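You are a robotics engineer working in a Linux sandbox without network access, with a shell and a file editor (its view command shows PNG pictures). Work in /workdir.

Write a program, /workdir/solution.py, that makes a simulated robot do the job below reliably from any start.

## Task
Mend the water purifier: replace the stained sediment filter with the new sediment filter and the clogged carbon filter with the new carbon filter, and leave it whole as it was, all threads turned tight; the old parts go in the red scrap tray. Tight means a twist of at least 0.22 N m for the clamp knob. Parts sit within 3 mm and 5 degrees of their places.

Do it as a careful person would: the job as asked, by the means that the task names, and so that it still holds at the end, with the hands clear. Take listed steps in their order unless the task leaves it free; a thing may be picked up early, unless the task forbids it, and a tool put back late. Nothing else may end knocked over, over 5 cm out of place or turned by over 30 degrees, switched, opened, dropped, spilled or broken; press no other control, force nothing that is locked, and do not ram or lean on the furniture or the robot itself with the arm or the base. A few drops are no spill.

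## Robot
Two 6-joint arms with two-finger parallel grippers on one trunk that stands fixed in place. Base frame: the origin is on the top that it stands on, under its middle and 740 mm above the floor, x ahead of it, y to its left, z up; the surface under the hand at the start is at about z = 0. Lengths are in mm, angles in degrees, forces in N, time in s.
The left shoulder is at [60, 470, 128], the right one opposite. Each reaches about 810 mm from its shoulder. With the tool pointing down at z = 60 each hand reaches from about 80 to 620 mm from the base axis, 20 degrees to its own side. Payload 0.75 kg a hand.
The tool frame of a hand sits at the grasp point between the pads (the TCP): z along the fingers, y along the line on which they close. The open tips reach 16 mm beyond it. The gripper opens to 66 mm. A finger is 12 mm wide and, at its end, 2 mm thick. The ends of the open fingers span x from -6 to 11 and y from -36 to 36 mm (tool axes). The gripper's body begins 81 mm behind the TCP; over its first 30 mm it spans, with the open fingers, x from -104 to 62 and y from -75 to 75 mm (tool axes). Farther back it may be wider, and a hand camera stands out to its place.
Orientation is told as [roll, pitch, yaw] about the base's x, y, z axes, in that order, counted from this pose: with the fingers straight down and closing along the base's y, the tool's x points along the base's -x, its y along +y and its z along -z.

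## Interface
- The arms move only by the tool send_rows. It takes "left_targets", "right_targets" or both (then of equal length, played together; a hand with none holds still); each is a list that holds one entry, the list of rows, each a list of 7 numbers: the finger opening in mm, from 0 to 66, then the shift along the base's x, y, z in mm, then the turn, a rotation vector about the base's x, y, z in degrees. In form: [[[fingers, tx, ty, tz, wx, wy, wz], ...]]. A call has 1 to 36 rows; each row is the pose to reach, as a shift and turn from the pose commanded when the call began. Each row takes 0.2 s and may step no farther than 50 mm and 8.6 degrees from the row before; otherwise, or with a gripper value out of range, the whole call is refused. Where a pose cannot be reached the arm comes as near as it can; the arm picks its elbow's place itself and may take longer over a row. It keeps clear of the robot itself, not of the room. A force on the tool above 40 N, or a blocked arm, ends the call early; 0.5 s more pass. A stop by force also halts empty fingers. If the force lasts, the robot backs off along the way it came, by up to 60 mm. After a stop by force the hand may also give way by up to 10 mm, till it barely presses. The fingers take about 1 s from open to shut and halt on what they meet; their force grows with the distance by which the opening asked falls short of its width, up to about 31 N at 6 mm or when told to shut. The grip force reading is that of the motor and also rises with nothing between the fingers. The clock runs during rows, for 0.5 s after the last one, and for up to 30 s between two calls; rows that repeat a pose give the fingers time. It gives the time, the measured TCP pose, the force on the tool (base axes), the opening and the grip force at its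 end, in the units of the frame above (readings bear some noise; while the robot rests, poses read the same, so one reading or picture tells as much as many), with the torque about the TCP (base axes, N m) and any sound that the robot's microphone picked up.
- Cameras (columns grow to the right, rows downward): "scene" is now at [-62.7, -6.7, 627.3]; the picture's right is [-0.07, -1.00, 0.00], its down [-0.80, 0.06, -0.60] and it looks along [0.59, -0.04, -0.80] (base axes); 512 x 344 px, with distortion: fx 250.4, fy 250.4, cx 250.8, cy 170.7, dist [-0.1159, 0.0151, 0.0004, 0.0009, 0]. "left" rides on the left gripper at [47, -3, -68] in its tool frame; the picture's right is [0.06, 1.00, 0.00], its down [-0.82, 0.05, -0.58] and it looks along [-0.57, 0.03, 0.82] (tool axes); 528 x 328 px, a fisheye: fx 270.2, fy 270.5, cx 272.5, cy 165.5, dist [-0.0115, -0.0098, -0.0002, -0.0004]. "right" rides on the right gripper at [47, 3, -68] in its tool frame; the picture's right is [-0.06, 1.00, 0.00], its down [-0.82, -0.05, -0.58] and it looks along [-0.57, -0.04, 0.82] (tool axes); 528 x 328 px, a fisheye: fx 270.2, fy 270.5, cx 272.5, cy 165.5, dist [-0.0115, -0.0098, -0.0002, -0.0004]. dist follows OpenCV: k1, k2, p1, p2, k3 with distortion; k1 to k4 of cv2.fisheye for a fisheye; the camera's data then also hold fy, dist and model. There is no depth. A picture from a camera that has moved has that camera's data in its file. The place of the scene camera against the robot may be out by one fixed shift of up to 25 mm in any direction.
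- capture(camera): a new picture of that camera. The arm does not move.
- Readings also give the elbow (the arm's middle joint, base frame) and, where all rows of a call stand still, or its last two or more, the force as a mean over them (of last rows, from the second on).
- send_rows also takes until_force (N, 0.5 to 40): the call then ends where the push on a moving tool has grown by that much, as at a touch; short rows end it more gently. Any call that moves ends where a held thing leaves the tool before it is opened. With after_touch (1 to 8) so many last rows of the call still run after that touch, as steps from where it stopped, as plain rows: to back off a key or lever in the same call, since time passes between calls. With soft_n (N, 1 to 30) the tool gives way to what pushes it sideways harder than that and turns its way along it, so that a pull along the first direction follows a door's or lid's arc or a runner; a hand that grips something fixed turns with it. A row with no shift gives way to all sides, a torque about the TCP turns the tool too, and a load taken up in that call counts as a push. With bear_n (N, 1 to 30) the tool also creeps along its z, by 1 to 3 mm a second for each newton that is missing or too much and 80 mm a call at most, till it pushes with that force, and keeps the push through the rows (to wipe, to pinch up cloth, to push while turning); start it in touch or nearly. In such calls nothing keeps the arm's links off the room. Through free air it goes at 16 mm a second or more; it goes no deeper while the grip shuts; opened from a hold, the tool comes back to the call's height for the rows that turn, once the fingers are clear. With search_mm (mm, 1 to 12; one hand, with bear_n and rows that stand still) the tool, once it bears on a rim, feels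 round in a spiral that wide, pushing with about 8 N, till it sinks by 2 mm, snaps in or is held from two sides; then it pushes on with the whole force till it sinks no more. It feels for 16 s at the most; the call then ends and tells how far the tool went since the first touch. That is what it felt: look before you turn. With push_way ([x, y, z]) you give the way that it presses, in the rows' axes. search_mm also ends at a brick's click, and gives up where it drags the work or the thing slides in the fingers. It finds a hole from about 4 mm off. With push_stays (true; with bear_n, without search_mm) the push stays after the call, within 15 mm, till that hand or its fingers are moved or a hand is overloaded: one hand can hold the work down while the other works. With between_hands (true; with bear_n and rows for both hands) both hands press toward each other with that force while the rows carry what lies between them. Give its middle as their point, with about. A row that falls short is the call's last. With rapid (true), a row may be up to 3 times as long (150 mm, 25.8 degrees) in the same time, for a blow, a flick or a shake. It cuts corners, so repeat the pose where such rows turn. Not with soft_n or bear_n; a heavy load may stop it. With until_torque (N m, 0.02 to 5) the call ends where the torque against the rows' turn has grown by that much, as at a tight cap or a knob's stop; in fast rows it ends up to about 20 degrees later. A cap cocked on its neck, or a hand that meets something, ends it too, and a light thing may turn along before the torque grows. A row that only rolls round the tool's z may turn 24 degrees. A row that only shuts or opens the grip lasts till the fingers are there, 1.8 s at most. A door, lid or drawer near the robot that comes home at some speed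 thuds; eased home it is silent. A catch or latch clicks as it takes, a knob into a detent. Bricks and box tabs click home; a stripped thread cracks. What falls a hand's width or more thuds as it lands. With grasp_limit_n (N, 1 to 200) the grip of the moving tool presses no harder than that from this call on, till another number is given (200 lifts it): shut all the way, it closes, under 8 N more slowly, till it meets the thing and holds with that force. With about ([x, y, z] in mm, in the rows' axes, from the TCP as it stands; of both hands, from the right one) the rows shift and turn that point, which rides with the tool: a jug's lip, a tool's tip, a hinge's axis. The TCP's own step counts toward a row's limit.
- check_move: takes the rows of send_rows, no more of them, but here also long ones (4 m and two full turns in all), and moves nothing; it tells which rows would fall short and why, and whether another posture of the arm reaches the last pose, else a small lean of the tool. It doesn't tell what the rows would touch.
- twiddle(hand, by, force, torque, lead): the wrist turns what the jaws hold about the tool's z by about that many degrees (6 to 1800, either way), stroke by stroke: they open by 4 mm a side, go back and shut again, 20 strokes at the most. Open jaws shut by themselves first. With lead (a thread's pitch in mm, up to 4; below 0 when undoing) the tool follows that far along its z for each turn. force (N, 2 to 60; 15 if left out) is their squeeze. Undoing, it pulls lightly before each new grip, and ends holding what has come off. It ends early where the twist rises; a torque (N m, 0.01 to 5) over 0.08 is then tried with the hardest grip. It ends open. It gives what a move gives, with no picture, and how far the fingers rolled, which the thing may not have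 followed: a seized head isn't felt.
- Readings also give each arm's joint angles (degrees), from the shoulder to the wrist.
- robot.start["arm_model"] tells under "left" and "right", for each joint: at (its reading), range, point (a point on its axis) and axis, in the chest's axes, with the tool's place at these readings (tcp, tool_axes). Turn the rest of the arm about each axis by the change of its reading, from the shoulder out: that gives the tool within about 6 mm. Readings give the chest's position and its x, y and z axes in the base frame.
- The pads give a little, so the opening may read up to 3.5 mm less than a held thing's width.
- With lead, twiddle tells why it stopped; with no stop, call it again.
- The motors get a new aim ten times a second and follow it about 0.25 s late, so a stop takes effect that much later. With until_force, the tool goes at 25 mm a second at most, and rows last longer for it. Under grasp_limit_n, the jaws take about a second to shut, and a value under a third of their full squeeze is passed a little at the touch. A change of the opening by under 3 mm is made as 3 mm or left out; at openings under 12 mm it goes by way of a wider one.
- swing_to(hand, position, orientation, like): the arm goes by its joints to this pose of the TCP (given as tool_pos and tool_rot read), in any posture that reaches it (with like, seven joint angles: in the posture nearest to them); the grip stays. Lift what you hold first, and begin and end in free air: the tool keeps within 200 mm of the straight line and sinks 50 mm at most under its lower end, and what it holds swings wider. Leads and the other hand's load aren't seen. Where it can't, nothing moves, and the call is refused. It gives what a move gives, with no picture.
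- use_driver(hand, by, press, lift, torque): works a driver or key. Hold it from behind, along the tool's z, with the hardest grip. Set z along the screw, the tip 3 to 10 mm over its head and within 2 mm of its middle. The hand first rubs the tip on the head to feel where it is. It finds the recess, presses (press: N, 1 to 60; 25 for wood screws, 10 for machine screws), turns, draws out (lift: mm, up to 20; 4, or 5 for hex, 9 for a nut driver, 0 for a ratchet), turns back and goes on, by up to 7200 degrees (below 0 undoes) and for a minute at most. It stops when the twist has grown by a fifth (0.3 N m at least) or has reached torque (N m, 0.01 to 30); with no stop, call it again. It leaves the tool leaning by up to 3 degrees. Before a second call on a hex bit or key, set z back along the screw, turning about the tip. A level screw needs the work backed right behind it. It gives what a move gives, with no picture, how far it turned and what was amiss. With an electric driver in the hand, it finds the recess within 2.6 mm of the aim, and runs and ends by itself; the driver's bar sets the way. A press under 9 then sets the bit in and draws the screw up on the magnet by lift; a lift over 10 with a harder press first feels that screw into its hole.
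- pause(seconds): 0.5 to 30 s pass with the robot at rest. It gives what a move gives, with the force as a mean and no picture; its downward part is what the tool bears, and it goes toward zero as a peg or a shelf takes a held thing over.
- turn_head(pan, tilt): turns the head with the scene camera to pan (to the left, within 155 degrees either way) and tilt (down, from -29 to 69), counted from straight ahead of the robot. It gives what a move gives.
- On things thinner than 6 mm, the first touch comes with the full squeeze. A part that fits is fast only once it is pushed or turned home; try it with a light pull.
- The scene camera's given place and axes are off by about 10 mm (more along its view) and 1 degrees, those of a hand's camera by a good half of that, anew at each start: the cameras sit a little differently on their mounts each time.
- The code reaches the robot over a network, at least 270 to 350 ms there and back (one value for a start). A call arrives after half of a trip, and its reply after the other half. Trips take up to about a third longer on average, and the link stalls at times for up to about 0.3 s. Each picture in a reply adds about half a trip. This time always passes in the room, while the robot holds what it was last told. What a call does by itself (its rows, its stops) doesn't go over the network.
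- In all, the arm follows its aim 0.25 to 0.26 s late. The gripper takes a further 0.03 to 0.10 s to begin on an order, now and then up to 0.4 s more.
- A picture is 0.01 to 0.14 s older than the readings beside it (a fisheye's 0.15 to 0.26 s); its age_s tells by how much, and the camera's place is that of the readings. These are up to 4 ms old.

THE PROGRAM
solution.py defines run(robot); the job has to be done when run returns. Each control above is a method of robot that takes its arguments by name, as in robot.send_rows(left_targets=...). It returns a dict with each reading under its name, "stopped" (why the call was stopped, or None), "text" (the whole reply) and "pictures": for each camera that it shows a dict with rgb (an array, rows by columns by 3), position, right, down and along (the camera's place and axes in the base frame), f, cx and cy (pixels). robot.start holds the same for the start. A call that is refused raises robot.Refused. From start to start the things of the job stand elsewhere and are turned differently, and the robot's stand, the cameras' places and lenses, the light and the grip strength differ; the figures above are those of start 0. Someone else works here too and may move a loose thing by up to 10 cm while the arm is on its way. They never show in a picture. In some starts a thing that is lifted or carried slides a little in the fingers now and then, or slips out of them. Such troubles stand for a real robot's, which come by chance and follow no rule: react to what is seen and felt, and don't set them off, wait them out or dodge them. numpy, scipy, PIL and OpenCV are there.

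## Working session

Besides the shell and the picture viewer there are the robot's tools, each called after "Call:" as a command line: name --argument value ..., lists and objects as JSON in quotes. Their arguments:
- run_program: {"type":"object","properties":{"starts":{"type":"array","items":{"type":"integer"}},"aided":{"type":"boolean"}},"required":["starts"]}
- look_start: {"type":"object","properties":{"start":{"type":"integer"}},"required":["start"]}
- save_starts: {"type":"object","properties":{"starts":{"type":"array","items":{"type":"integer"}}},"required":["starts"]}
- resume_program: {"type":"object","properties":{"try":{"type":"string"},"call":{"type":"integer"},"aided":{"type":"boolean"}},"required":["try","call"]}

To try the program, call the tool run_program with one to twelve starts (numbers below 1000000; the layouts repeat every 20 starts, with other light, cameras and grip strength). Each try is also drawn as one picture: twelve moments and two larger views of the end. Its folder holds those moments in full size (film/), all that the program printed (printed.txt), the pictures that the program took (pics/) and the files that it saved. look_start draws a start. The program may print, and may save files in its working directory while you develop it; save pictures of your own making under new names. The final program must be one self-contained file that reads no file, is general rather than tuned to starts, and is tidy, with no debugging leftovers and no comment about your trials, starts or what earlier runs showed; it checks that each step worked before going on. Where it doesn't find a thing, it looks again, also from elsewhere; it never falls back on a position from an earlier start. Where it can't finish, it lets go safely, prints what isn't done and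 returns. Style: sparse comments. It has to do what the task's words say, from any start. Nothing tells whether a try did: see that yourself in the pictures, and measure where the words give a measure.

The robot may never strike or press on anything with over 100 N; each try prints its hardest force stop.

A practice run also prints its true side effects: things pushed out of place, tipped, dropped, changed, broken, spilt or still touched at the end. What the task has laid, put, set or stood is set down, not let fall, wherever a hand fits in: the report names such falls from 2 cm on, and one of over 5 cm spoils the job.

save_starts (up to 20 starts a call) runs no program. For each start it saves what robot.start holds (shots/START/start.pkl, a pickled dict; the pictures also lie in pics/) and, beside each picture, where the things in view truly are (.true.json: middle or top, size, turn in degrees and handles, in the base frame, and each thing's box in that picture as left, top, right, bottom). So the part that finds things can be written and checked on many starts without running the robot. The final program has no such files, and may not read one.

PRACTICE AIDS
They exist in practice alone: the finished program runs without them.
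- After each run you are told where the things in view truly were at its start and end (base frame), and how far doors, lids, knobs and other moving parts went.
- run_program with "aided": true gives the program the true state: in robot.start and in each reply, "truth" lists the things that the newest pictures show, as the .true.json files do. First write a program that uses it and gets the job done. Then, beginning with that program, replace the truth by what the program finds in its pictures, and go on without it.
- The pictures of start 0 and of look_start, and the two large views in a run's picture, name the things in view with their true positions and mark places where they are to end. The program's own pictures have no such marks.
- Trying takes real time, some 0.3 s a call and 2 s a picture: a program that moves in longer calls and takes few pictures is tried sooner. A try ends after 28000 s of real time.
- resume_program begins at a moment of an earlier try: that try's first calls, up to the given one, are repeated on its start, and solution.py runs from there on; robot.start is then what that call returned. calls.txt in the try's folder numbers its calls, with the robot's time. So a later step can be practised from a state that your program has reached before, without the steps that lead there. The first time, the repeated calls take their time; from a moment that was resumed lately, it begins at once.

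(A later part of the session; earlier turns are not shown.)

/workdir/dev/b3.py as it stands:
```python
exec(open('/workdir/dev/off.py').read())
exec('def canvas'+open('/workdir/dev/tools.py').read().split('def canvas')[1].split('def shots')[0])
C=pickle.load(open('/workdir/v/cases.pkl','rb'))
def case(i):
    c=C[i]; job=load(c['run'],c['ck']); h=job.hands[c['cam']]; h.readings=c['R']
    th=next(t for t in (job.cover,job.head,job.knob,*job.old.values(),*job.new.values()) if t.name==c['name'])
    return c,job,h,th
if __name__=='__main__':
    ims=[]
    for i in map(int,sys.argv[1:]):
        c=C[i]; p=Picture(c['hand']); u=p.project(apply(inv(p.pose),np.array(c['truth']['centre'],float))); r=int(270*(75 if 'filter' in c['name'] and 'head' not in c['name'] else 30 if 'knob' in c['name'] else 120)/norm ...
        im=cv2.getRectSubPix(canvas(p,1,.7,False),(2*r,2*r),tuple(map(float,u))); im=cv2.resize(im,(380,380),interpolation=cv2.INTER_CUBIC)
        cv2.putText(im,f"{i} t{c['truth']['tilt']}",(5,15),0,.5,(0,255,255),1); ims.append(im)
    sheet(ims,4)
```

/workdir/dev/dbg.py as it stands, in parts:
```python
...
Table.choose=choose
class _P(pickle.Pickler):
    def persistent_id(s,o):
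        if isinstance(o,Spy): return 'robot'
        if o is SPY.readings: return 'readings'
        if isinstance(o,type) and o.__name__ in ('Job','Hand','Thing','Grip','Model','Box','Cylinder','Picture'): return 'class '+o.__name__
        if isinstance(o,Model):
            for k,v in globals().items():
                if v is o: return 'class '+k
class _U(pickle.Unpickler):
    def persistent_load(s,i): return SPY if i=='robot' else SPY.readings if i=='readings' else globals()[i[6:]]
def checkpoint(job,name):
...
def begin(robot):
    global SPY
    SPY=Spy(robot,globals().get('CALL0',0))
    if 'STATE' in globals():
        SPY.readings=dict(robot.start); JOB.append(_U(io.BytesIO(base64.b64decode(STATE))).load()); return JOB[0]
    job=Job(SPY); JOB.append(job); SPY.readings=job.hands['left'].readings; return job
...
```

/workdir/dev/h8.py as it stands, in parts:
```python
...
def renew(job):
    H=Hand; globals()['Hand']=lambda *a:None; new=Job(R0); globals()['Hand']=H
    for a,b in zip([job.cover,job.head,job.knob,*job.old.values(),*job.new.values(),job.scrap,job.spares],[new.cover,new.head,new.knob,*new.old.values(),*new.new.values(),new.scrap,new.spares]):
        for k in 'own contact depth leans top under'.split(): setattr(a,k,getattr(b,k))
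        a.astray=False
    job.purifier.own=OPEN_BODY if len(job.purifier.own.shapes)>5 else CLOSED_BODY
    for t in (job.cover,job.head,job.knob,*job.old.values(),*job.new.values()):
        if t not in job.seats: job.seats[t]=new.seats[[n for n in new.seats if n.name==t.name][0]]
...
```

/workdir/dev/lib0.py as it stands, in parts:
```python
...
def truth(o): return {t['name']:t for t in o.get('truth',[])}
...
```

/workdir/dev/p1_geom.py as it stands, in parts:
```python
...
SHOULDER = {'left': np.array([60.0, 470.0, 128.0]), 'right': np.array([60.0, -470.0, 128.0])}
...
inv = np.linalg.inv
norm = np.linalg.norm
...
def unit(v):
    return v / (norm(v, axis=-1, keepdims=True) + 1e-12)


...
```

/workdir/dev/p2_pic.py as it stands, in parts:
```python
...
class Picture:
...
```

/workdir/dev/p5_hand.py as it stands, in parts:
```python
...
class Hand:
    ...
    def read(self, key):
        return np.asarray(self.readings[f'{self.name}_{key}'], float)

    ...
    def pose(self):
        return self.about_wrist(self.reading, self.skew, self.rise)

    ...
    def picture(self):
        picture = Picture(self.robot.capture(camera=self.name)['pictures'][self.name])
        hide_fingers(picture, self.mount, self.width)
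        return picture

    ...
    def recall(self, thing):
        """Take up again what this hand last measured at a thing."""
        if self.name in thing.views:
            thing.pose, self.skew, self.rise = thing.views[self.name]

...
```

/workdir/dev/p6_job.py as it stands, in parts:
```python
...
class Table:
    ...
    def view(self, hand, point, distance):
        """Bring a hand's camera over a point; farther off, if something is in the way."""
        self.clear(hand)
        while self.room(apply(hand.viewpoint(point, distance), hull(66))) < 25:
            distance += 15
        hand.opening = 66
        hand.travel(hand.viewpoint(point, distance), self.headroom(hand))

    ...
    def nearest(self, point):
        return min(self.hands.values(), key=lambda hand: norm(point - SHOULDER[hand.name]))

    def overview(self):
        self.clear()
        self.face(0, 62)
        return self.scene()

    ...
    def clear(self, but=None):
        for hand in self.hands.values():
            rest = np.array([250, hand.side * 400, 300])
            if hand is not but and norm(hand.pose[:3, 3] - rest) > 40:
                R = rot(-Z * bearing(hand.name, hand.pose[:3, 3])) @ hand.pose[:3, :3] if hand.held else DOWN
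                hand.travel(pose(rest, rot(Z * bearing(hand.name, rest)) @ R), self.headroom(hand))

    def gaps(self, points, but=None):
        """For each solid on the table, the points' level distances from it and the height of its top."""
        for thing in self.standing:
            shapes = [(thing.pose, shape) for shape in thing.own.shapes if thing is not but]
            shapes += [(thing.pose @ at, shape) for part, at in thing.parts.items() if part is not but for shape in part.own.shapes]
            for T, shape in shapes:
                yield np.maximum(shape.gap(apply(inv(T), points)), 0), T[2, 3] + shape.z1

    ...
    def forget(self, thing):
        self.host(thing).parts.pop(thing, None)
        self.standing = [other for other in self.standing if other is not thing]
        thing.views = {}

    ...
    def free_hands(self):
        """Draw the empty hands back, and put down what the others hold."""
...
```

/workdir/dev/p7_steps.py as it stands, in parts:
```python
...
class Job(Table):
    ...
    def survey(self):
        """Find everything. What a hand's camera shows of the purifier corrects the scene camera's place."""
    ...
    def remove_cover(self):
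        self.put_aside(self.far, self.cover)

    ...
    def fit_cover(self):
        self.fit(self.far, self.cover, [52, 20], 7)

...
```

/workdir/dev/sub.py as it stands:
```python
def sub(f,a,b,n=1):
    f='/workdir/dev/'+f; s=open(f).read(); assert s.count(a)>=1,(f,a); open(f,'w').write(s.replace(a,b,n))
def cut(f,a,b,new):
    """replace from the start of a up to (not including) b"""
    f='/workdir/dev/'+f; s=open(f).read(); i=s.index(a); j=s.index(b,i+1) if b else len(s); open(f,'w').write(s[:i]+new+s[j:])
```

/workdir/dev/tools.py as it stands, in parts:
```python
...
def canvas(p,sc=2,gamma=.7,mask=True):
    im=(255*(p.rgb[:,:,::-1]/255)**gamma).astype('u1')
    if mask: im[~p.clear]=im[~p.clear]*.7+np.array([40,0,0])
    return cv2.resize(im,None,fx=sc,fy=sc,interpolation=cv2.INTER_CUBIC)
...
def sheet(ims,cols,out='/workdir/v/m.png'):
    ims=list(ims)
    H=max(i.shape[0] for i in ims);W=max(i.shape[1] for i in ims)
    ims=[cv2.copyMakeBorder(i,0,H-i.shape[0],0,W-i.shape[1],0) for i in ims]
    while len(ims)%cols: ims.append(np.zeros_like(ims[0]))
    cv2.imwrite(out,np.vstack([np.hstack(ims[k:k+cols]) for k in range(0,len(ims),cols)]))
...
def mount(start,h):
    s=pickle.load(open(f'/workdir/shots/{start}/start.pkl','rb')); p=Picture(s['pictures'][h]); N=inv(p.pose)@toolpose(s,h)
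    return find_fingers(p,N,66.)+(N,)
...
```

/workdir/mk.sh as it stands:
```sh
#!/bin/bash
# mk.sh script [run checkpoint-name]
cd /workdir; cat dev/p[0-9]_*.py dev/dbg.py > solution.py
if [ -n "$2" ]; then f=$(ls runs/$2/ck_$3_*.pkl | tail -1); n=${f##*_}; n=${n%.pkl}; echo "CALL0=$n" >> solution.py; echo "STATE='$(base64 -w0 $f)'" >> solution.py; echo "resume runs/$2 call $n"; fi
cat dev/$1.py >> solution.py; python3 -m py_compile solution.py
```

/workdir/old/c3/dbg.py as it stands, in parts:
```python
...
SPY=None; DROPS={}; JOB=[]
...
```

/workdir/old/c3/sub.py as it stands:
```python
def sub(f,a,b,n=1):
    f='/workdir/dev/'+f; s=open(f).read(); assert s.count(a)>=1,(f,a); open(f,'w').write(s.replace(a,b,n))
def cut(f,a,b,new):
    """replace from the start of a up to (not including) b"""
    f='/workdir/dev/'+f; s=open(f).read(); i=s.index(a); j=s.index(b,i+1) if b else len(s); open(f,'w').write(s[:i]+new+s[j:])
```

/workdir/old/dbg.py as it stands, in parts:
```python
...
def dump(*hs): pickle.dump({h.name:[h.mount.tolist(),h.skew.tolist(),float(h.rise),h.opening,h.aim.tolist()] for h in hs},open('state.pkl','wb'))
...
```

```bash
cd /workdir && cat dev/ov.py dev/off.py; sed -n '/def canvas/,/def shots/p' dev/tools.py; python3 dev/ov.py 047_start41 92 94 47 2>&1 | tail -3
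```

```text
# ov.py cols scale run:call ...
exec(open('/workdir/dev/tools.py').read())
ims=[];C={}
for a in sys.argv[3:]:
    r,ns=a.split(':')
    F=C.setdefault(r,None) or fits(r); C[r]=F
    for n in ns.split(','):
        p,m,cam,g,args,o=F[int(n)][-1]
        im=draw(canvas(p,float(sys.argv[2]),.55),p,m,o[0]); cv2.putText(im,f'{r[4:]} #{n} q{o[1]:.2f} c{o[2]:.2f}',(5,15),0,.5,(0,255,255),1); ims.append(im)
sheet(ims,int(sys.argv[1]))
# offline: load a checkpoint.  exec this, then job=load(run,name)
import glob,pickle,io,sys,time
for f in sorted(glob.glob('/workdir/dev/p[0-9]_*.py')): exec(open(f).read())
np.set_printoptions(precision=1,suppress=True,linewidth=200)
def load(run,name):
    f=sorted(glob.glob(f'/workdir/runs/{run}/ck_{name}_*.pkl'))[0]; n=int(f.split('_')[-1][:-4])
    L=pickle.load(open(f'/workdir/runs/{run}/log.pkl','rb')); R={}
    import re; n0=re.search(r'CALL0=(\d+)',open(f'/workdir/runs/{run}/solution.py').read()); n0=int(n0[1]) if n0 else 0
    for _,_,o in L[:n-n0]: R.update(o)
    class U(pickle.Unpickler):
        def persistent_load(s,i): return None if i=='robot' else R if i=='readings' else globals()[i[6:]]
    return U(open(f,'rb')).load()
def canvas(p,sc=2,gamma=.7,mask=True):
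    im=(255*(p.rgb[:,:,::-1]/255)**gamma).astype('u1')
    if mask: im[~p.clear]=im[~p.clear]*.7+np.array([40,0,0])
    return cv2.resize(im,None,fx=sc,fy=sc,interpolation=cv2.INTER_CUBIC)
def draw(im,p,shapes,T,col=(0,255,0)):
    sc=im.shape[1]/p.size[0]
    P=(shapes if callable(shapes) else shapes.edges)(inv(T)[:3,3])[0]
    for u in p.project(apply(T,P)):
        if abs(u).max()<3000: cv2.circle(im,tuple(np.int32((u+.5)*sc)),1,col,-1)
    return im
def sheet(ims,cols,out='/workdir/v/m.png'):
    ims=list(ims)
    H=max(i.shape[0] for i in ims);W=max(i.shape[1] for i in ims)
    ims=[cv2.copyMakeBorder(i,0,H-i.shape[0],0,W-i.shape[1],0) for i in ims]
    while len(ims)%cols: ims.append(np.zeros_like(ims[0]))
    cv2.imwrite(out,np.vstack([np.hstack(ims[k:k+cols]) for k in range(0,len(ims),cols)]))
def shots(run):
    r,ns=a.split(':')
    ^^^^
ValueError: not enough values to unpack (expected 2, got 1)
```

```bash
cd /workdir && python3 dev/ov.py 3 1 047_start41:92,94,47 && sed -n '/def fits/,$p' dev/tools.py
```

```text
def fits(run):
    """call number -> list of (picture, model, camera, guess, args, result)"""
    out={}
    for n,rgb,clear,at,shapes,spots,period,camera,guess,a,o in pickle.load(open(f'/workdir/runs/{run}/fits.pkl','rb')):
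        p=Picture.__new__(Picture); p.__dict__.update(at); p.rgb=rgb.astype('f4'); p.smooth=cv2.GaussianBlur(p.rgb,(0,0),.8)
        p.clear=np.unpackbits(clear)[:rgb.shape[0]*rgb.shape[1]].reshape(rgb.shape[:2])>0
        S=[]
        for c,v in shapes:
            s=globals()[c].__new__(globals()[c]); s.__dict__.update(v); S.append(s)
        out.setdefault(n,[]).append((p,Model(S,spots,period),camera,guess,a,o))
    return out
```

View /workdir/v/m.png

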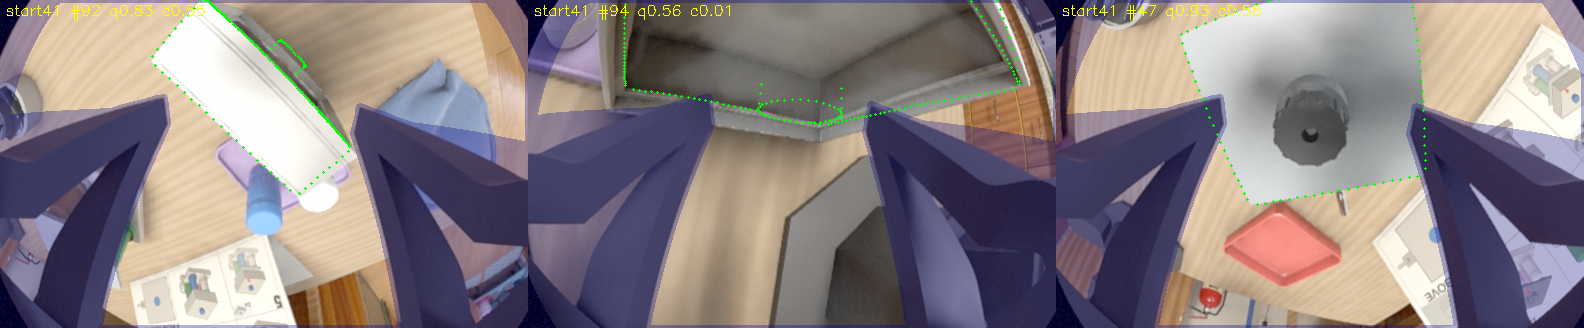

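```bash
cd /workdir && python3 - <<'E'
exec(open('dev/sub.py').read())
sub('dbg.py',"        if isinstance(o,Model):\n","        if isinstance(o,Picture): return ('pic',o.data,o.pose,np.packbits(o.clear))\n        if isinstance(o,Model):\n")
sub('dbg.py',"    def persistent_load(s,i): return SPY","    def persistent_load(s,i): return unpic(*i[1:]) if isinstance(i,tuple) else SPY")
sub('dbg.py',"class _P(","""_pinit=Picture.__init__
def pinit(p,d): _pinit(p,d); p.data=d
Picture.__init__=pinit
def unpic(d,T,c):
    p=Picture(d); p.pose=T; p.clear=np.unpackbits(c)[:p.clear.size].reshape(p.clear.shape)>0; return p
class _P(""")
sub('off.py',"def persistent_load(s,i): return None","def persistent_load(s,i): return unpic(*i[1:]) if isinstance(i,tuple) else None")
sub('off.py',"def load(","""def unpic(d,T,c):
    p=Picture(d); p.pose=T; p.clear=np.unpackbits(c)[:p.clear.size].reshape(p.clear.shape)>0; return p
def load(""")
E
cat > dev/g7.py <<'E'
def run(robot):
    job=begin(robot); rng=np.random.default_rng(int(robot.start['pictures']['scene']['rgb'].sum())+SEED); th=job.cover
    try:
        job.survey(); second=rng.random()<.3
        if second: job.remove_cover()
        DROPS['cover']=[rng.uniform(60,170)]
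        try: job.fit_cover() if second else job.remove_cover()
        except Trouble as e: print(e)
        job.free_hands(); job.forget(th); sc=job.overview(); truth=dict(SPY.truth); V=[]
        lost=th.summit; lost[2]=max(top*(gap<1) for gap,top in job.gaps(lost))+30; P=job.purifier.pose[:3,3]
        def take(h,p):
            h.recall(job.purifier); job.view(h,p,210); V.append((p,h.name,h.picture(),h.mount@inv(h.pose))); truth.update(SPY.truth)
        for p in (lost,P+125*unit((P-sc.pose[:3,3])*[1,1,0])): take(job.nearest(p),p)
        t=truth['purifier cover']; p=np.array(t['centre'],float)+[*rng.uniform(-15,15,2),40+40*np.sin(np.radians(t['tilt']))]
        for h in job.hands.values():
            if norm(p-SHOULDER[h.name])<680: take(h,p)
        with open('case.pkl','wb') as f: _P(f).dump((job,'cover',sc,V,truth))
        print('CASE',second,t['centre'],t['tilt'])
    finally: print('.'*2500)
SEED=0
E
./mk.sh g7
```

```text
(no output)
```

Call:
run_program --starts '[41,42,44,45,46,47,48,49,50,51,52,53]' --aided true

```text
start 41: the program ran to its end; ended at 108 s after 45 calls; force stops 0; side effects: none; picture: runs/048_start41/film.png
truly, at the start (base frame, mm): water purifier middle [259.0, -27.0, 83.0], turned -49.0 degrees; new sediment filter middle [346.0, 339.0, 54.0], turned -90.0 degrees; new carbon filter middle [346.0, 267.0, 54.0], turned -90.0 degrees; purifier cover middle [241.0, -6.0, 164.0], turned -49.0 degrees; stained sediment filter middle [188.0, -2.0, 76.0], turned -49.0 degrees; scrap top [324.0, -295.0, 4.0], turned -111.0 degrees; purifier leaflet middle [545.0, -5.0, 133.0], turned -89.0 degrees; red scrap tray middle [324.0, -295.0, 15.0], turned -111.0 degrees; purple spares tray middle [346.0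, 303.0, 7.0], turned -90.0 degrees
truly, at the end (base frame, mm): water purifier middle [259.0, -27.0, 83.0], turned -49.0 degrees; new sediment filter middle [346.0, 339.0, 54.0], turned -90.0 degrees; new carbon filter middle [346.0, 267.0, 54.0], turned -90.0 degrees; membrane filter middle [295.0, -10.0, 76.0], turned -49.0 degrees; mineral filter middle [245.0, 48.0, 76.0], turned -49.0 degrees; filter head middle [241.0, -6.0, 135.0], turned -49.0 degrees; purifier cover middle [89.0, 287.0, 39.0], turned 108.0 degrees; clamp knob middle [241.0, -6.0, 162.0], turned -49.0 degrees; stained sediment filter middle [188.0, -2.0, 76.0], turned -49.0 degrees; clogged carbon filter middle [238.0, -59.0, 76.0], turned -49.0 degrees; scrap top [324.0, -295.0, 4.0], turned -111.0 degrees; red scrap tray middle [324.0, -295.0, 15.0], turned -111.0 degrees; purple spares tray middle [346.0, 303.0, 7.0], turned -90.0 degrees
......................................................................................................................................................................................................................................................................................................................................................................................................................................................................................................................................................................................................................................................................................................................................................................................................................................................................................................................................................................................................................................................................................................................................................................................................................................................................................................................................................................................................................................................................................................................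.............................................................................................................................................................................................................................................................................................................................................................................................................................................................................................................................................................................................................................................................................................................................................................................................................................................................................................................................................................................................................................................................................

start 42: the program ran to its end; ended at 114 s after 47 calls; force stops 0; side effects: wp sediment is still touched; picture: runs/048_start42/film.png
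truly, at the start (base frame, mm): water purifier middle [251.0, -89.0, 83.0], turned -39.0 degrees; new sediment filter middle [286.0, 212.0, 54.0], turned 13.0 degrees; new carbon filter middle [350.0, 154.0, 54.0], turned -57.0 degrees; membrane filter middle [283.0, -66.0, 76.0], turned -39.0 degrees; mineral filter middle [224.0, -18.0, 76.0], turned -39.0 degrees; purifier cover middle [229.0, -72.0, 164.0], turned -39.0 degrees; stained sediment filter middle [176.0, -77.0, 76.0], turned -39.0 degrees; clogged carbon filter middle [235.0, -125.0, 76.0], turned -39.0 degrees; scrap top [284.0, -423.0, 4.0], turned -52.0 degrees; red scrap tray middle [284.0, -423.0, 15.0], turned -52.0 degrees; blue shorts middle [461.0, 428.0, 34.0], its own corners (two of the hem, then the upper outer ends) [[471.0, 474.0, 1.0], [342.0, 465.0, 1.0], [343.0, 360.0, 6.0], [491.0, 335.0, 2.0]], the middle of its top edge [385.0, 408.0, 1.0], 18% lying open; purifier leaflet middle [562.0, -103.0, 133.0], turned -88.0 degrees; purple spares tray middle [330.0, 185.0, 7.0], turned -57.0 degrees
truly, at the end (base frame, mm): water purifier middle [251.0, -89.0, 83.0], turned -39.0 degrees; new sediment filter middle [89.0, 325.0, 22.0], turned 170.0 degrees; new carbon filter middle [345.0, 241.0, 31.0], turned -137.0 degrees; membrane filter middle [283.0, -66.0, 76.0], turned -39.0 degrees; mineral filter middle [224.0, -18.0, 76.0], turned -39.0 degrees; filter head middle [229.0, -72.0, 135.0], turned -39.0 degrees; purifier cover middle [346.0, 120.0, 45.0], turned -39.0 degrees; clamp knob middle [229.0, -72.0, 162.0], turned -39.0 degrees; stained sediment filter middle [176.0, -77.0, 76.0], turned -39.0 degrees; scrap top [284.0, -423.0, 4.0], turned -52.0 degrees; purple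 spares tray middle [331.0, 183.0, 7.0], turned -57.0 degrees; purifier leaflet middle [562.0, -103.0, 133.0], turned -88.0 degrees; blue shorts middle [461.0, 428.0, 34.0], its own corners (two of the hem, then the upper outer ends) [[471.0, 474.0, 1.0], [342.0, 465.0, 1.0], [343.0, 360.0, 6.0], [491.0, 335.0, 2.0]], the middle of its top edge [385.0, 408.0, 1.0], 18% lying open
.................................................................................................................................................................................................................................................................................................................................................................................................................................................................................................................................................................................................................................................................................................................................................................................................................................................................................................................................................................................................................................................................................................................................................................................................................................................................................................................................................................................................................................................................................................................................................................................................................................................................................................................................................................................................................................................................................................................................................................................................................................................................................................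..................................................................................................................................................................................................................................................................................................................................................................................................................................................................................................

start 44: the program ran to its end; ended at 111 s after 46 calls; force stops 0; side effects: wp cover is still touched; picture: runs/048_start44/film.png
truly, at the start (base frame, mm): water purifier middle [289.0, 56.0, 83.0], turned -82.0 degrees; new sediment filter middle [285.0, 332.0, 54.0], turned -94.0 degrees; new carbon filter middle [281.0, 261.0, 54.0], turned -94.0 degrees; membrane filter middle [328.0, 52.0, 76.0], turned -82.0 degrees; mineral filter middle [318.0, 127.0, 76.0], turned -82.0 degrees; purifier cover middle [285.0, 84.0, 164.0], turned -82.0 degrees; stained sediment filter middle [242.0, 116.0, 76.0], turned -82.0 degrees; clogged carbon filter middle [253.0, 41.0, 76.0], turned -82.0 degrees; scrap top [226.0, -266.0, 4.0], turned -82.0 degrees; purple spares tray middle [283.0, 296.0, 7.0], turned -94.0 degrees; blue shorts middle [411.0, 528.0, 34.0], its own corners (two of the hem, then the upper outer ends) [[421.0, 574.0, 1.0], [292.0, 565.0, 1.0], [293.0, 461.0, 6.0], [441.0, 435.0, 2.0]], the middle of its top edge [335.0, 508.0, 1.0], 18% lying open; red scrap tray middle [226.0, -266.0, 15.0], turned -82.0 degrees; purifier leaflet middle [504.0, -56.0, 133.0], turned -89.0 degrees
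truly, at the end (base frame, mm): water purifier middle [289.0, 56.0, 83.0], turned -82.0 degrees; new sediment filter middle [285.0, 332.0, 54.0], turned -94.0 degrees; new carbon filter middle [281.0, 261.0, 54.0], turned -94.0 degrees; membrane filter middle [329.0, 52.0, 76.0], turned -82.0 degrees; filter head middle [285.0, 84.0, 135.0], turned -82.0 degrees; purifier cover middle [107.0, -7.0, 59.0], turned -69.0 degrees; clamp knob middle [285.0, 84.0, 162.0], turned -82.0 degrees; stained sediment filter middle [242.0, 116.0, 76.0], turned -82.0 degrees; clogged carbon filter middle [253.0, 41.0, 76.0], turned -82.0 degrees; scrap top [226.0, -266.0, 4.0], turned -82.0 degrees; purple spares tray middle [283.0, 296.0, 7.0], turned -94.0 degrees; blue shorts middle [411.0, 528.0, 34.0], its own corners (two of the hem, then the upper outer ends) [[421.0, 574.0, 1.0], [292.0, 565.0, 1.0], [293.0, 461.0, 6.0], [441.0, 435.0, 2.0]], the middle of its top edge [335.0, 508.0, 1.0], 18% lying open; red scrap tray middle [226.0, -266.0, 15.0], turned -82.0 degrees; purifier leaflet middle [504.0, -56.0, 133.0], turned -89.0 degrees
...............................................................................................................................................................................................................................................................................................................................................................................................................................................................................................................................................................................................................................................................................................................................................................................................................................................................................................................................................................................................................................................................................................................................................................................................................................................................................................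....................................................................................................................................................................................................................................................................................................................................................................................................................................................................................................................................................................................................................................................................................................................................................................................................................................................................................................................................................................................................................................................................................................................................................................................................................................................................................................

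start 45: the program ran to its end; ended at 169 s after 76 calls; force stops 0; side effects: none; picture: runs/048_start45/film.png
truly, at the start (base frame, mm): water purifier middle [365.0, 1.0, 83.0], turned -130.0 degrees; new sediment filter middle [360.0, 324.0, 54.0], turned -86.0 degrees; new carbon filter middle [365.0, 252.0, 54.0], turned -86.0 degrees; membrane filter middle [388.0, -32.0, 76.0], turned -130.0 degrees; purifier cover middle [383.0, 22.0, 164.0], turned -130.0 degrees; stained sediment filter middle [378.0, 75.0, 76.0], turned -130.0 degrees; clogged carbon filter middle [329.0, 17.0, 76.0], turned -130.0 degrees; scrap top [407.0, -240.0, 4.0], turned -77.0 degrees; red scrap tray middle [407.0, -240.0, 15.0], turned -77.0 degrees; purple spares tray middle [363.0, 288.0, 7.0], turned -86.0 degrees; purifier leaflet middle [616.0, 23.0, 133.0], turned -88.0 degrees
truly, at the end (base frame, mm): water purifier middle [365.0, 1.0, 83.0], turned -130.0 degrees; new sediment filter middle [360.0, 324.0, 54.0], turned -86.0 degrees; new carbon filter middle [365.0, 252.0, 54.0], turned -86.0 degrees; membrane filter middle [388.0, -32.0, 76.0], turned -130.0 degrees; filter head middle [383.0, 22.0, 135.0], turned -130.0 degrees; purifier cover middle [126.0, -194.0, 39.0], turned -100.0 degrees; clamp knob middle [383.0, 22.0, 162.0], turned -130.0 degrees; stained sediment filter middle [378.0, 75.0, 76.0], turned -130.0 degrees; clogged carbon filter middle [329.0, 17.0, 76.0], turned -130.0 degrees; scrap top [407.0, -240.0, 4.0], turned -77.0 degrees; purple spares tray middle [363.0, 288.0, 7.0], turned -86.0 degrees; red scrap tray middle [407.0, -240.0, 15.0], turned -77.0 degrees; blue shorts middle [511.0, 528.0, 34.0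], its own corners (two of the hem, then the upper outer ends) [[521.0, 574.0, 1.0], [392.0, 565.0, 1.0], [393.0, 460.0, 6.0], [541.0, 435.0, 2.0]], the middle of its top edge [435.0, 508.0, 1.0], 18% lying open
............................................................................................................................................................................................................................................................................................................................................................................................................................................................................................................................................................................................................................................................................................................................................................................................................................................................................................................................................................................................................................................................................................................................................................................................................................................................................................................................................................................................................................................................................................................................................................................................................................................................................................................................................................................................................................................................................................................................................................................................................................................................................................................................................................................................................................................................................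.......................................................................................................................................................................................................................................................................................................................

start 46: the program ran to its end; ended at 102 s after 44 calls; force stops 0; side effects: none; picture: runs/048_start46/film.png
truly, at the start (base frame, mm): water purifier middle [252.0, -22.0, 83.0], turned -125.0 degrees; new sediment filter middle [385.0, 326.0, 54.0], turned -81.0 degrees; new carbon filter middle [397.0, 255.0, 54.0], turned -81.0 degrees; purifier cover middle [268.0, 1.0, 164.0], turned -125.0 degrees; stained sediment filter middle [258.0, 53.0, 76.0], turned -125.0 degrees; clogged carbon filter middle [215.0, -9.0, 76.0], turned -125.0 degrees; scrap top [330.0, -288.0, 4.0], turned -113.0 degrees; red scrap tray middle [330.0, -288.0, 15.0], turned -113.0 degrees; purple spares tray middle [391.0, 291.0, 7.0], turned -81.0 degrees; purifier leaflet middle [612.0, 96.0, 133.0], turned -88.0 degrees
truly, at the end (base frame, mm): water purifier middle [252.0, -22.0, 83.0], turned -125.0 degrees; new sediment filter middle [385.0, 326.0, 54.0], turned -81.0 degrees; new carbon filter middle [397.0, 255.0, 54.0], turned -81.0 degrees; membrane filter middle [278.0, -52.0, 76.0], turned -125.0 degrees; mineral filter middle [321.0, 10.0, 76.0], turned -125.0 degrees; filter head middle [268.0, 1.0, 135.0], turned -125.0 degrees; purifier cover middle [125.0, -296.0, 39.0], turned 82.0 degrees; clamp knob middle [268.0, 1.0, 162.0], turned -125.0 degrees; stained sediment filter middle [258.0, 53.0, 76.0], turned -125.0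 degrees; clogged carbon filter middle [215.0, -9.0, 76.0], turned -125.0 degrees; scrap top [366.0, -313.0, 4.0], turned -113.0 degrees; red scrap tray middle [366.0, -313.0, 15.0], turned -113.0 degrees; purple spares tray middle [391.0, 291.0, 7.0], turned -81.0 degrees; blue shorts middle [511.0, 528.0, 34.0], its own corners (two of the hem, then the upper outer ends) [[521.0, 574.0, 1.0], [392.0, 565.0, 1.0], [393.0, 461.0, 6.0], [541.0, 435.0, 2.0]], the middle of its top edge [435.0, 508.0, 1.0], 18% lying open
...................................................................................................................................................................................................................................................................................................................................................................................................................................................................................................................................................................................................................................................................................................................................................................................................................................................................................................................................................................................................................................................................................................................................................................................................................................................................................................................................................................................................................................................................................................................................................................................................................................................................................................................................................................................................................................................................................................................................................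................................................................................................................................................................................................................................................................................................................................................................................................................................................................................................................................................................................................................................................

start 47: the program ran to its end; ended at 107 s after 44 calls; force stops 0; side effects: none; picture: runs/048_start47/film.png
truly, at the start (base frame, mm): water purifier middle [283.0, -64.0, 83.0], turned -55.0 degrees; new sediment filter middle [376.0, 289.0, 54.0], turned -86.0 degrees; new carbon filter middle [360.0, 218.0, 54.0], turned -52.0 degrees; mineral filter middle [276.0, 12.0, 76.0], turned -55.0 degrees; purifier cover middle [267.0, -41.0, 164.0], turned -55.0 degrees; stained sediment filter middle [214.0, -32.0, 76.0], turned -55.0 degrees; clogged carbon filter middle [258.0, -94.0, 76.0], turned -55.0 degrees; scrap top [375.0, -345.0, 4.0], turned -80.0 degrees; blue shorts middle [511.0, 478.0, 34.0], its own corners (two of the hem, then the upper outer ends) [[521.0, 524.0, 1.0], [392.0, 515.0, 1.0], [393.0, 410.0, 6.0], [541.0, 385.0, 2.0]], the middle of its top edge [435.0, 458.0, 1.0], 18% lying open; purple spares tray middle [379.0, 253.0, 7.0], turned -86.0 degrees; red scrap tray middle [375.0, -345.0, 15.0], turned -80.0 degrees; purifier leaflet middle [589.0, -97.0, 133.0], turned -87.0 degrees
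truly, at the end (base frame, mm): water purifier middle [283.0, -64.0, 83.0], turned -55.0 degrees; new sediment filter middle [376.0, 289.0, 54.0], turned -86.0 degrees; new carbon filter middle [360.0, 218.0, 54.0], turned -52.0 degrees; mineral filter middle [276.0, 12.0, 76.0], turned -55.0 degrees; purifier cover middle [266.0, -42.0, 164.0], turned -55.0 degrees; stained sediment filter middle [214.0, -32.0, 76.0], turned -55.0 degrees; clogged carbon filter middle [258.0, -94.0, 76.0], turned -55.0 degrees; scrap top [375.0, -345.0, 4.0], turned -80.0 degrees; purple spares tray middle [379.0, 253.0, 7.0], turned -86.0 degrees; blue shorts middle [511.0, 478.0, 34.0], its own corners (two of the hem, then the upper outer ends) [[521.0, 524.0, 1.0], [392.0, 515.0, 1.0], [393.0, 410.0, 6.0], [541.0, 385.0, 2.0]], the middle of its top edge [435.0, 458.0, 1.0], 18% lying open; purifier leaflet middle [589.0, -97.0, 133.0], turned -87.0 degrees; red scrap tray middle [375.0, -345.0, 15.0], turned -80.0 degrees
.........................................................................................................................................................................................................................................................................................................................................................................................................................................................................................................................................................................................................................................................................................................................................................................................................................................................................................................................................................................................................................................................................................................................................................................................................................................................................................................................................................................................................................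..........................................................................................................................................................................................................................................................................................................................................................................................................................................................................................................................................................................................................................................................................................................................................................................................................................................................................................................................................................................................................................................................................................................................................................................

start 48: the program ran to its end; ended at 179 s after 75 calls; force stops 0; side effects: none; picture: runs/048_start48/film.png
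truly, at the start (base frame, mm): water purifier middle [231.0, -2.0, 83.0], turned -42.0 degrees; new sediment filter middle [338.0, 330.0, 54.0], turned -77.0 degrees; new carbon filter middle [369.0, 257.0, 54.0], turned -73.0 degrees; membrane filter middle [265.0, 19.0, 76.0], turned -42.0 degrees; mineral filter middle [208.0, 70.0, 76.0], turned -42.0 degrees; purifier cover middle [211.0, 17.0, 164.0], turned -42.0 degrees; stained sediment filter middle [157.0, 14.0, 76.0], turned -42.0 degrees; scrap top [462.0, -217.0, 4.0], turned -91.0 degrees; purple spares tray middle [359.0, 292.0, 7.0], turned -73.0 degrees; red scrap tray middle [462.0, -217.0, 15.0], turned -91.0 degrees; purifier leaflet middle [609.0, 93.0, 133.0], turned -85.0 degrees
truly, at the end (base frame, mm): water purifier middle [231.0, -2.0, 83.0], turned -42.0 degrees; new sediment filter middle [338.0, 330.0, 54.0], turned -77.0 degrees; new carbon filter middle [369.0, 257.0, 54.0], turned -73.0 degrees; membrane filter middle [265.0, 19.0, 76.0], turned -42.0 degrees; mineral filter middle [208.0, 70.0, 76.0], turned -42.0 degrees; filter head middle [211.0, 17.0, 135.0], turned -42.0 degrees; purifier cover middle [101.0, -197.0, 39.0], turned -32.0 degrees; clamp knob middle [211.0, 17.0, 162.0], turned -42.0 degrees; stained sediment filter middle [157.0, 14.0, 76.0], turned -42.0 degrees; clogged carbon filter middle [213.0, -37.0, 76.0], turned -42.0 degrees; scrap top [462.0, -217.0, 4.0], turned -91.0 degrees; purple spares tray middle [359.0, 292.0, 7.0], turned -73.0 degrees; blue shorts middle [511.0, 528.0, 34.0], its own corners (two of the hem, then the upper outer ends) [[521.0, 574.0, 1.0], [392.0, 565.0, 1.0], [393.0, 460.0, 6.0], [541.0, 435.0, 2.0]], the middle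 of its top edge [435.0, 508.0, 1.0], 18% lying open; red scrap tray middle [462.0, -217.0, 15.0], turned -91.0 degrees
........................................................................................................................................................................................................................................................................................................................................................................................................................................................................................................................................................................................................................................................................................................................................................................................................................................................................................................................................................................................................................................................................................................................................................................................................................................................................................................................................................................................................................................................................................................................................................................................................................................................................................................................................................................................................................................................................................................................................................................................................................................................................................................................................................................................................................................................................................................................................................................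...........................................................................................................................................................................................................................

start 49: the program ran to its end; ended at 102 s after 42 calls; force stops 0; side effects: none; picture: runs/048_start49/film.png
truly, at the start (base frame, mm): water purifier middle [289.0, -34.0, 83.0], turned -120.0 degrees; new sediment filter middle [358.0, 323.0, 54.0], turned -88.0 degrees; new carbon filter middle [361.0, 251.0, 54.0], turned -88.0 degrees; membrane filter middle [316.0, -62.0, 76.0], turned -120.0 degrees; purifier cover middle [303.0, -10.0, 164.0], turned -120.0 degrees; stained sediment filter middle [289.0, 42.0, 76.0], turned -120.0 degrees; clogged carbon filter middle [251.0, -24.0, 76.0], turned -120.0 degrees; scrap top [428.0, -292.0, 4.0], turned -61.0 degrees; red scrap tray middle [428.0, -292.0, 15.0], turned -61.0 degrees; purple spares tray middle [360.0, 287.0, 7.0], turned -88.0 degrees; purifier leaflet middle [611.0, 97.0, 133.0], turned -91.0 degrees
truly, at the end (base frame, mm): water purifier middle [289.0, -34.0, 83.0], turned -120.0 degrees; new sediment filter middle [358.0, 323.0, 54.0], turned -88.0 degrees; new carbon filter middle [360.0, 248.0, 54.0], turned -88.0 degrees; membrane filter middle [316.0, -62.0, 76.0], turned -120.0 degrees; mineral filter middle [355.0, 3.0, 76.0], turned -120.0 degrees; filter head middle [303.0, -10.0, 135.0], turned -120.0 degrees; purifier cover middle [227.0, 316.0, 39.0], turned 129.0 degrees; clamp knob middle [303.0, -10.0, 162.0], turned -120.0 degrees; stained sediment filter middle [289.0, 42.0, 76.0], turned -120.0 degrees; clogged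 carbon filter middle [251.0, -24.0, 76.0], turned -120.0 degrees; scrap top [428.0, -292.0, 4.0], turned -61.0 degrees; purple spares tray middle [360.0, 287.0, 7.0], turned -88.0 degrees; red scrap tray middle [428.0, -292.0, 15.0], turned -61.0 degrees; blue shorts middle [511.0, 528.0, 34.0], its own corners (two of the hem, then the upper outer ends) [[521.0, 574.0, 1.0], [392.0, 565.0, 1.0], [393.0, 460.0, 6.0], [541.0, 435.0, 2.0]], the middle of its top edge [435.0, 508.0, 1.0], 18% lying open
.....................................................................................................................................................................................................................................................................................................................................................................................................................................................................................................................................................................................................................................................................................................................................................................................................................................................................................................................................................................................................................................................................................................................................................................................................................................................................................................................................................................................................................................................................................................................................................................................................................................................................................................................................................................................................................................................................................................................................................................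..............................................................................................................................................................................................................................................................................................................................................................................................................................................................................................................................................................................................................................

start 50: the program ran to its end; ended at 157 s after 69 calls; force stops 0; side effects: none; picture: runs/048_start50/film.png
truly, at the start (base frame, mm): water purifier middle [203.0, -22.0, 83.0], turned -168.0 degrees; new sediment filter middle [314.0, 288.0, 54.0], turned -88.0 degrees; new carbon filter middle [317.0, 216.0, 54.0], turned -88.0 degrees; membrane filter middle [200.0, -61.0, 76.0], turned -168.0 degrees; purifier cover middle [229.0, -16.0, 164.0], turned -168.0 degrees; clogged carbon filter middle [184.0, 13.0, 76.0], turned -168.0 degrees; scrap top [373.0, -307.0, 4.0], turned -86.0 degrees; purple spares tray middle [315.0, 252.0, 7.0], turned -88.0 degrees; purifier leaflet middle [539.0, 31.0, 133.0], turned -96.0 degrees; red scrap tray middle [373.0, -307.0, 15.0], turned -86.0 degrees
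truly, at the end (base frame, mm): water purifier middle [203.0, -22.0, 83.0], turned -168.0 degrees; new sediment filter middle [314.0, 288.0, 54.0], turned -88.0 degrees; new carbon filter middle [317.0, 216.0, 54.0], turned -88.0 degrees; membrane filter middle [200.0, -61.0, 76.0], turned -168.0 degrees; filter head middle [229.0, -16.0, 135.0], turned -168.0 degrees; purifier cover middle [51.0, -255.0, 39.0], turned -152.0 degrees; clamp knob middle [229.0, -16.0, 162.0], turned -168.0 degrees; clogged carbon filter middle [184.0, 13.0, 76.0], turned -168.0 degrees; scrap top [373.0, -307.0, 4.0], turned -86.0 degrees; purple spares tray middle [315.0, 252.0, 7.0], turned -88.0 degrees; blue shorts middle [461.0, 478.0, 34.0], its own corners (two of the hem, then the upper outer ends) [[471.0, 524.0, 1.0], [342.0, 515.0, 1.0], [343.0, 410.0, 6.0], [491.0, 385.0, 2.0]], the middle of its top edge [385.0, 458.0, 1.0], 18% lying open; red scrap tray middle [373.0, -307.0, 15.0], turned -86.0 degrees
....................................................................................................................................................................................................................................................................................................................................................................................................................................................................................................................................................................................................................................................................................................................................................................................................................................................................................................................................................................................................................................................................................................................................................................................................................................................................................................................................................................................................................................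...............................................................................................................................................................................................................................................................................................................................................................................................................................................................................................................................................................................................................................................................................................................................................................................................................................................................................................................................................................................................................................................................................................................................................................

start 51: the program ran to its end; ended at 101 s after 43 calls; force stops 0; side effects: none; picture: runs/048_start51/film.png
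truly, at the start (base frame, mm): water purifier middle [283.0, -79.0, 83.0], turned -83.0 degrees; new sediment filter middle [334.0, 329.0, 54.0], turned 177.0 degrees; new carbon filter middle [390.0, 261.0, 54.0], turned -84.0 degrees; membrane filter middle [322.0, -85.0, 76.0], turned -83.0 degrees; mineral filter middle [313.0, -9.0, 76.0], turned -83.0 degrees; purifier cover middle [280.0, -51.0, 164.0], turned -83.0 degrees; stained sediment filter middle [238.0, -18.0, 76.0], turned -83.0 degrees; clogged carbon filter middle [247.0, -94.0, 76.0], turned -83.0 degrees; scrap top [388.0, -345.0, 4.0], turned -118.0 degrees; red scrap tray middle [388.0, -345.0, 15.0], turned -118.0 degrees; purple spares tray middle [386.0, 296.0, 7.0], turned -84.0 degrees; purifier leaflet middle [607.0, -37.0, 133.0], turned -90.0 degrees
truly, at the end (base frame, mm): water purifier middle [283.0, -79.0, 83.0], turned -83.0 degrees; new sediment filter middle [334.0, 329.0, 54.0], turned 177.0 degrees; new carbon filter middle [390.0, 261.0, 54.0], turned -84.0 degrees; mineral filter middle [313.0, -9.0, 76.0], turned -83.0 degrees; filter head middle [280.0, -51.0, 135.0], turned -83.0 degrees; purifier cover middle [33.0, 254.0, 39.0], turned -174.0 degrees; clamp knob middle [280.0, -51.0, 162.0], turned -83.0 degrees; stained sediment filter middle [238.0, -18.0, 76.0], turned -83.0 degrees; clogged carbon filter middle [247.0, -94.0, 76.0], turned -83.0 degrees; scrap top [388.0, -345.0, 4.0], turned -118.0 degrees; red scrap tray middle [388.0, -345.0, 15.0], turned -118.0 degrees; purple spares tray middle [386.0, 296.0, 7.0], turned -84.0 degrees
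................................................................................................................................................................................................................................................................................................................................................................................................................................................................................................................................................................................................................................................................................................................................................................................................................................................................................................................................................................................................................................................................................................................................................................................................................................................................................................................................................................................................................................................................................................................................................................................................................................................................................................................................................................................................................................................................................................................................................................................................................................................................................................................................................................................................................................................................................................................................................................................................................................................................................................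...................................................................................................

start 52: the program ran to its end; ended at 107 s after 44 calls; force stops 0; side effects: none; picture: runs/048_start52/film.png
truly, at the start (base frame, mm): water purifier middle [221.0, -52.0, 83.0], turned -75.0 degrees; new sediment filter middle [325.0, 322.0, 54.0], turned -88.0 degrees; new carbon filter middle [368.0, 251.0, 54.0], turned -74.0 degrees; purifier cover middle [214.0, -25.0, 164.0], turned -75.0 degrees; stained sediment filter middle [168.0, 2.0, 76.0], turned -75.0 degrees; clogged carbon filter middle [187.0, -72.0, 76.0], turned -75.0 degrees; scrap top [370.0, -280.0, 4.0], turned -96.0 degrees; red scrap tray middle [370.0, -280.0, 15.0], turned -96.0 degrees; purple spares tray middle [358.0, 285.0, 7.0], turned -74.0 degrees; purifier leaflet middle [592.0, -3.0, 133.0], turned -89.0 degrees
truly, at the end (base frame, mm): water purifier middle [221.0, -52.0, 83.0], turned -75.0 degrees; new sediment filter middle [325.0, 322.0, 54.0], turned -88.0 degrees; new carbon filter middle [368.0, 251.0, 54.0], turned -74.0 degrees; filter head middle [214.0, -25.0, 135.0], turned -75.0 degrees; purifier cover middle [48.0, -254.0, 39.0], turned -26.0 degrees; clamp knob middle [214.0, -25.0, 162.0], turned -75.0 degrees; stained sediment filter middle [168.0, 2.0, 76.0], turned -75.0 degrees; clogged carbon filter middle [187.0, -72.0, 76.0], turned -75.0 degrees; scrap top [370.0, -280.0, 4.0], turned -96.0 degrees; purple spares tray middle [358.0, 285.0, 7.0], turned -74.0 degrees; blue shorts middle [511.0, 528.0, 34.0], its own corners (two of the hem, then the upper outer ends) [[521.0, 574.0, 1.0], [392.0, 565.0, 1.0],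 [393.0, 460.0, 6.0], [541.0, 435.0, 2.0]], the middle of its top edge [435.0, 508.0, 1.0], 18% lying open; red scrap tray middle [370.0, -280.0, 15.0], turned -96.0 degrees
..................................................................................................................................................................................................................................................................................................................................................................................................................................................................................................................................................................................................................................................................................................................................................................................................................................................................................................................................................................................................................................................................................................................................................................................................................................................................................................................................................................................................................................................................................................................................................................................................................................................................................................................................................................................................................................................................................................................................................................................................................................................................................................................................................................................................................................................................................................................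.................................................................................................................................................................................................................................................................................

start 53: the program ran to its end; ended at 110 s after 43 calls; force stops 0; side effects: none; picture: runs/048_start53/film.png
truly, at the start (base frame, mm): water purifier middle [197.0, 10.0, 83.0], turned -134.0 degrees; new sediment filter middle [347.0, 273.0, 54.0], turned 152.0 degrees; new carbon filter middle [386.0, 204.0, 54.0], turned -91.0 degrees; membrane filter middle [218.0, -24.0, 76.0], turned -134.0 degrees; purifier cover middle [216.0, 30.0, 164.0], turned -134.0 degrees; clogged carbon filter middle [163.0, 28.0, 76.0], turned -134.0 degrees; scrap top [340.0, -267.0, 4.0], turned -81.0 degrees; purple spares tray middle [386.0, 240.0, 7.0], turned -91.0 degrees; red scrap tray middle [340.0, -267.0, 15.0], turned -81.0 degrees; purifier leaflet middle [615.0, -100.0, 133.0], turned -94.0 degrees
truly, at the end (base frame, mm): water purifier middle [197.0, 10.0, 83.0], turned -134.0 degrees; new sediment filter middle [347.0, 273.0, 54.0], turned 152.0 degrees; new carbon filter middle [386.0, 204.0, 54.0], turned -91.0 degrees; membrane filter middle [218.0, -24.0, 76.0], turned -134.0 degrees; mineral filter middle [270.0, 31.0, 76.0], turned -134.0 degrees; filter head middle [216.0, 30.0, 135.0], turned -134.0 degrees; purifier cover middle [375.0, -145.0, 41.0], turned -165.0 degrees; clamp knob middle [216.0, 30.0, 162.0], turned -134.0 degrees; stained sediment filter middle [215.0, 83.0, 76.0], turned -134.0 degrees; clogged carbon filter middle [163.0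, 28.0, 76.0], turned -134.0 degrees; scrap top [342.0, -275.0, 4.0], turned -82.0 degrees; red scrap tray middle [342.0, -275.0, 15.0], turned -82.0 degrees; purifier leaflet middle [615.0, -100.0, 133.0], turned -94.0 degrees; purple spares tray middle [386.0, 240.0, 7.0], turned -91.0 degrees; blue shorts middle [511.0, 478.0, 34.0], its own corners (two of the hem, then the upper outer ends) [[521.0, 524.0, 1.0], [392.0, 515.0, 1.0], [393.0, 410.0, 6.0], [541.0, 385.0, 2.0]], the middle of its top edge [435.0, 458.0, 1.0], 18% lying open
............................................................................................................................................................................................................................................................................................................................................................................................................................................................................................................................................................................................................................................................................................................................................................................................................................................................................................................................................................................................................................................................................................................................................................................................................................................................................................................................................................................................................................................................................................................................................................................................................................................................................................................................................................................................................................................................................................................................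.......................................................................................................................................................................................................................................................................................................................................................................................................................................................................................................................................................................................................................................................................
```

```bash
cd /workdir && grep -a CASE runs/048_*/printed.txt | sed 's/runs.048_start//; s/.printed.txt:CASE//' | tr '\n' ';'; cat > dev/i0.py <<'E'
src=open('/workdir/dev/h8.py').read().rsplit("if __name__",1)[0]; exec(src)
def newcase(run):
    class U(pickle.Unpickler):
        def persistent_load(s,i): return unpic(*i[1:]) if isinstance(i,tuple) else None if i=='robot' else {} if i=='readings' else globals()[i[6:]]
    job,name,sc,V,truth=U(open(f'/workdir/runs/{run}/case.pkl','rb')).load(); renew(job)
    th=job.cover; th.astray=True
    return job,th,sc,V,truth['purifier cover']
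RUNS=sorted(p.split('/')[-2] for p in glob.glob('/workdir/runs/*/case.pkl'))
E
cat > /tmp/v.py <<'E'
exec(open('/workdir/dev/i0.py').read())
ims=[]
for r in ('048_start41','048_start42','048_start44','048_start53'):
    job,th,sc,V,t=newcase(r); ims+=[canvas(v[2],.75,.7,False) for v in V[2:4]]+[canvas(sc,.75,.7,False)]*(5-len(V))
sheet(ims,3)
E
python3 /tmp/v.py
```

```text
41 False [89.0, 287.0, 39.0] 180;42 False [346.0, 120.0, 45.0] 165;44 False [107.0, -7.0, 59.0] 143;45 True [126.0, -194.0, 39.0] 0;46 False [125.0, -296.0, 39.0] 180;47 False [266.0, -41.0, 164.0] 0;48 True [101.0, -197.0, 39.0] 0;49 False [227.0, 316.0, 39.0] 180;50 True [51.0, -255.0, 39.0] 0;51 False [33.0, 254.0, 39.0] 180;52 False [211.0, -25.0, 173.0] 0;53 False [375.0, -145.0, 41.0] 172;
```

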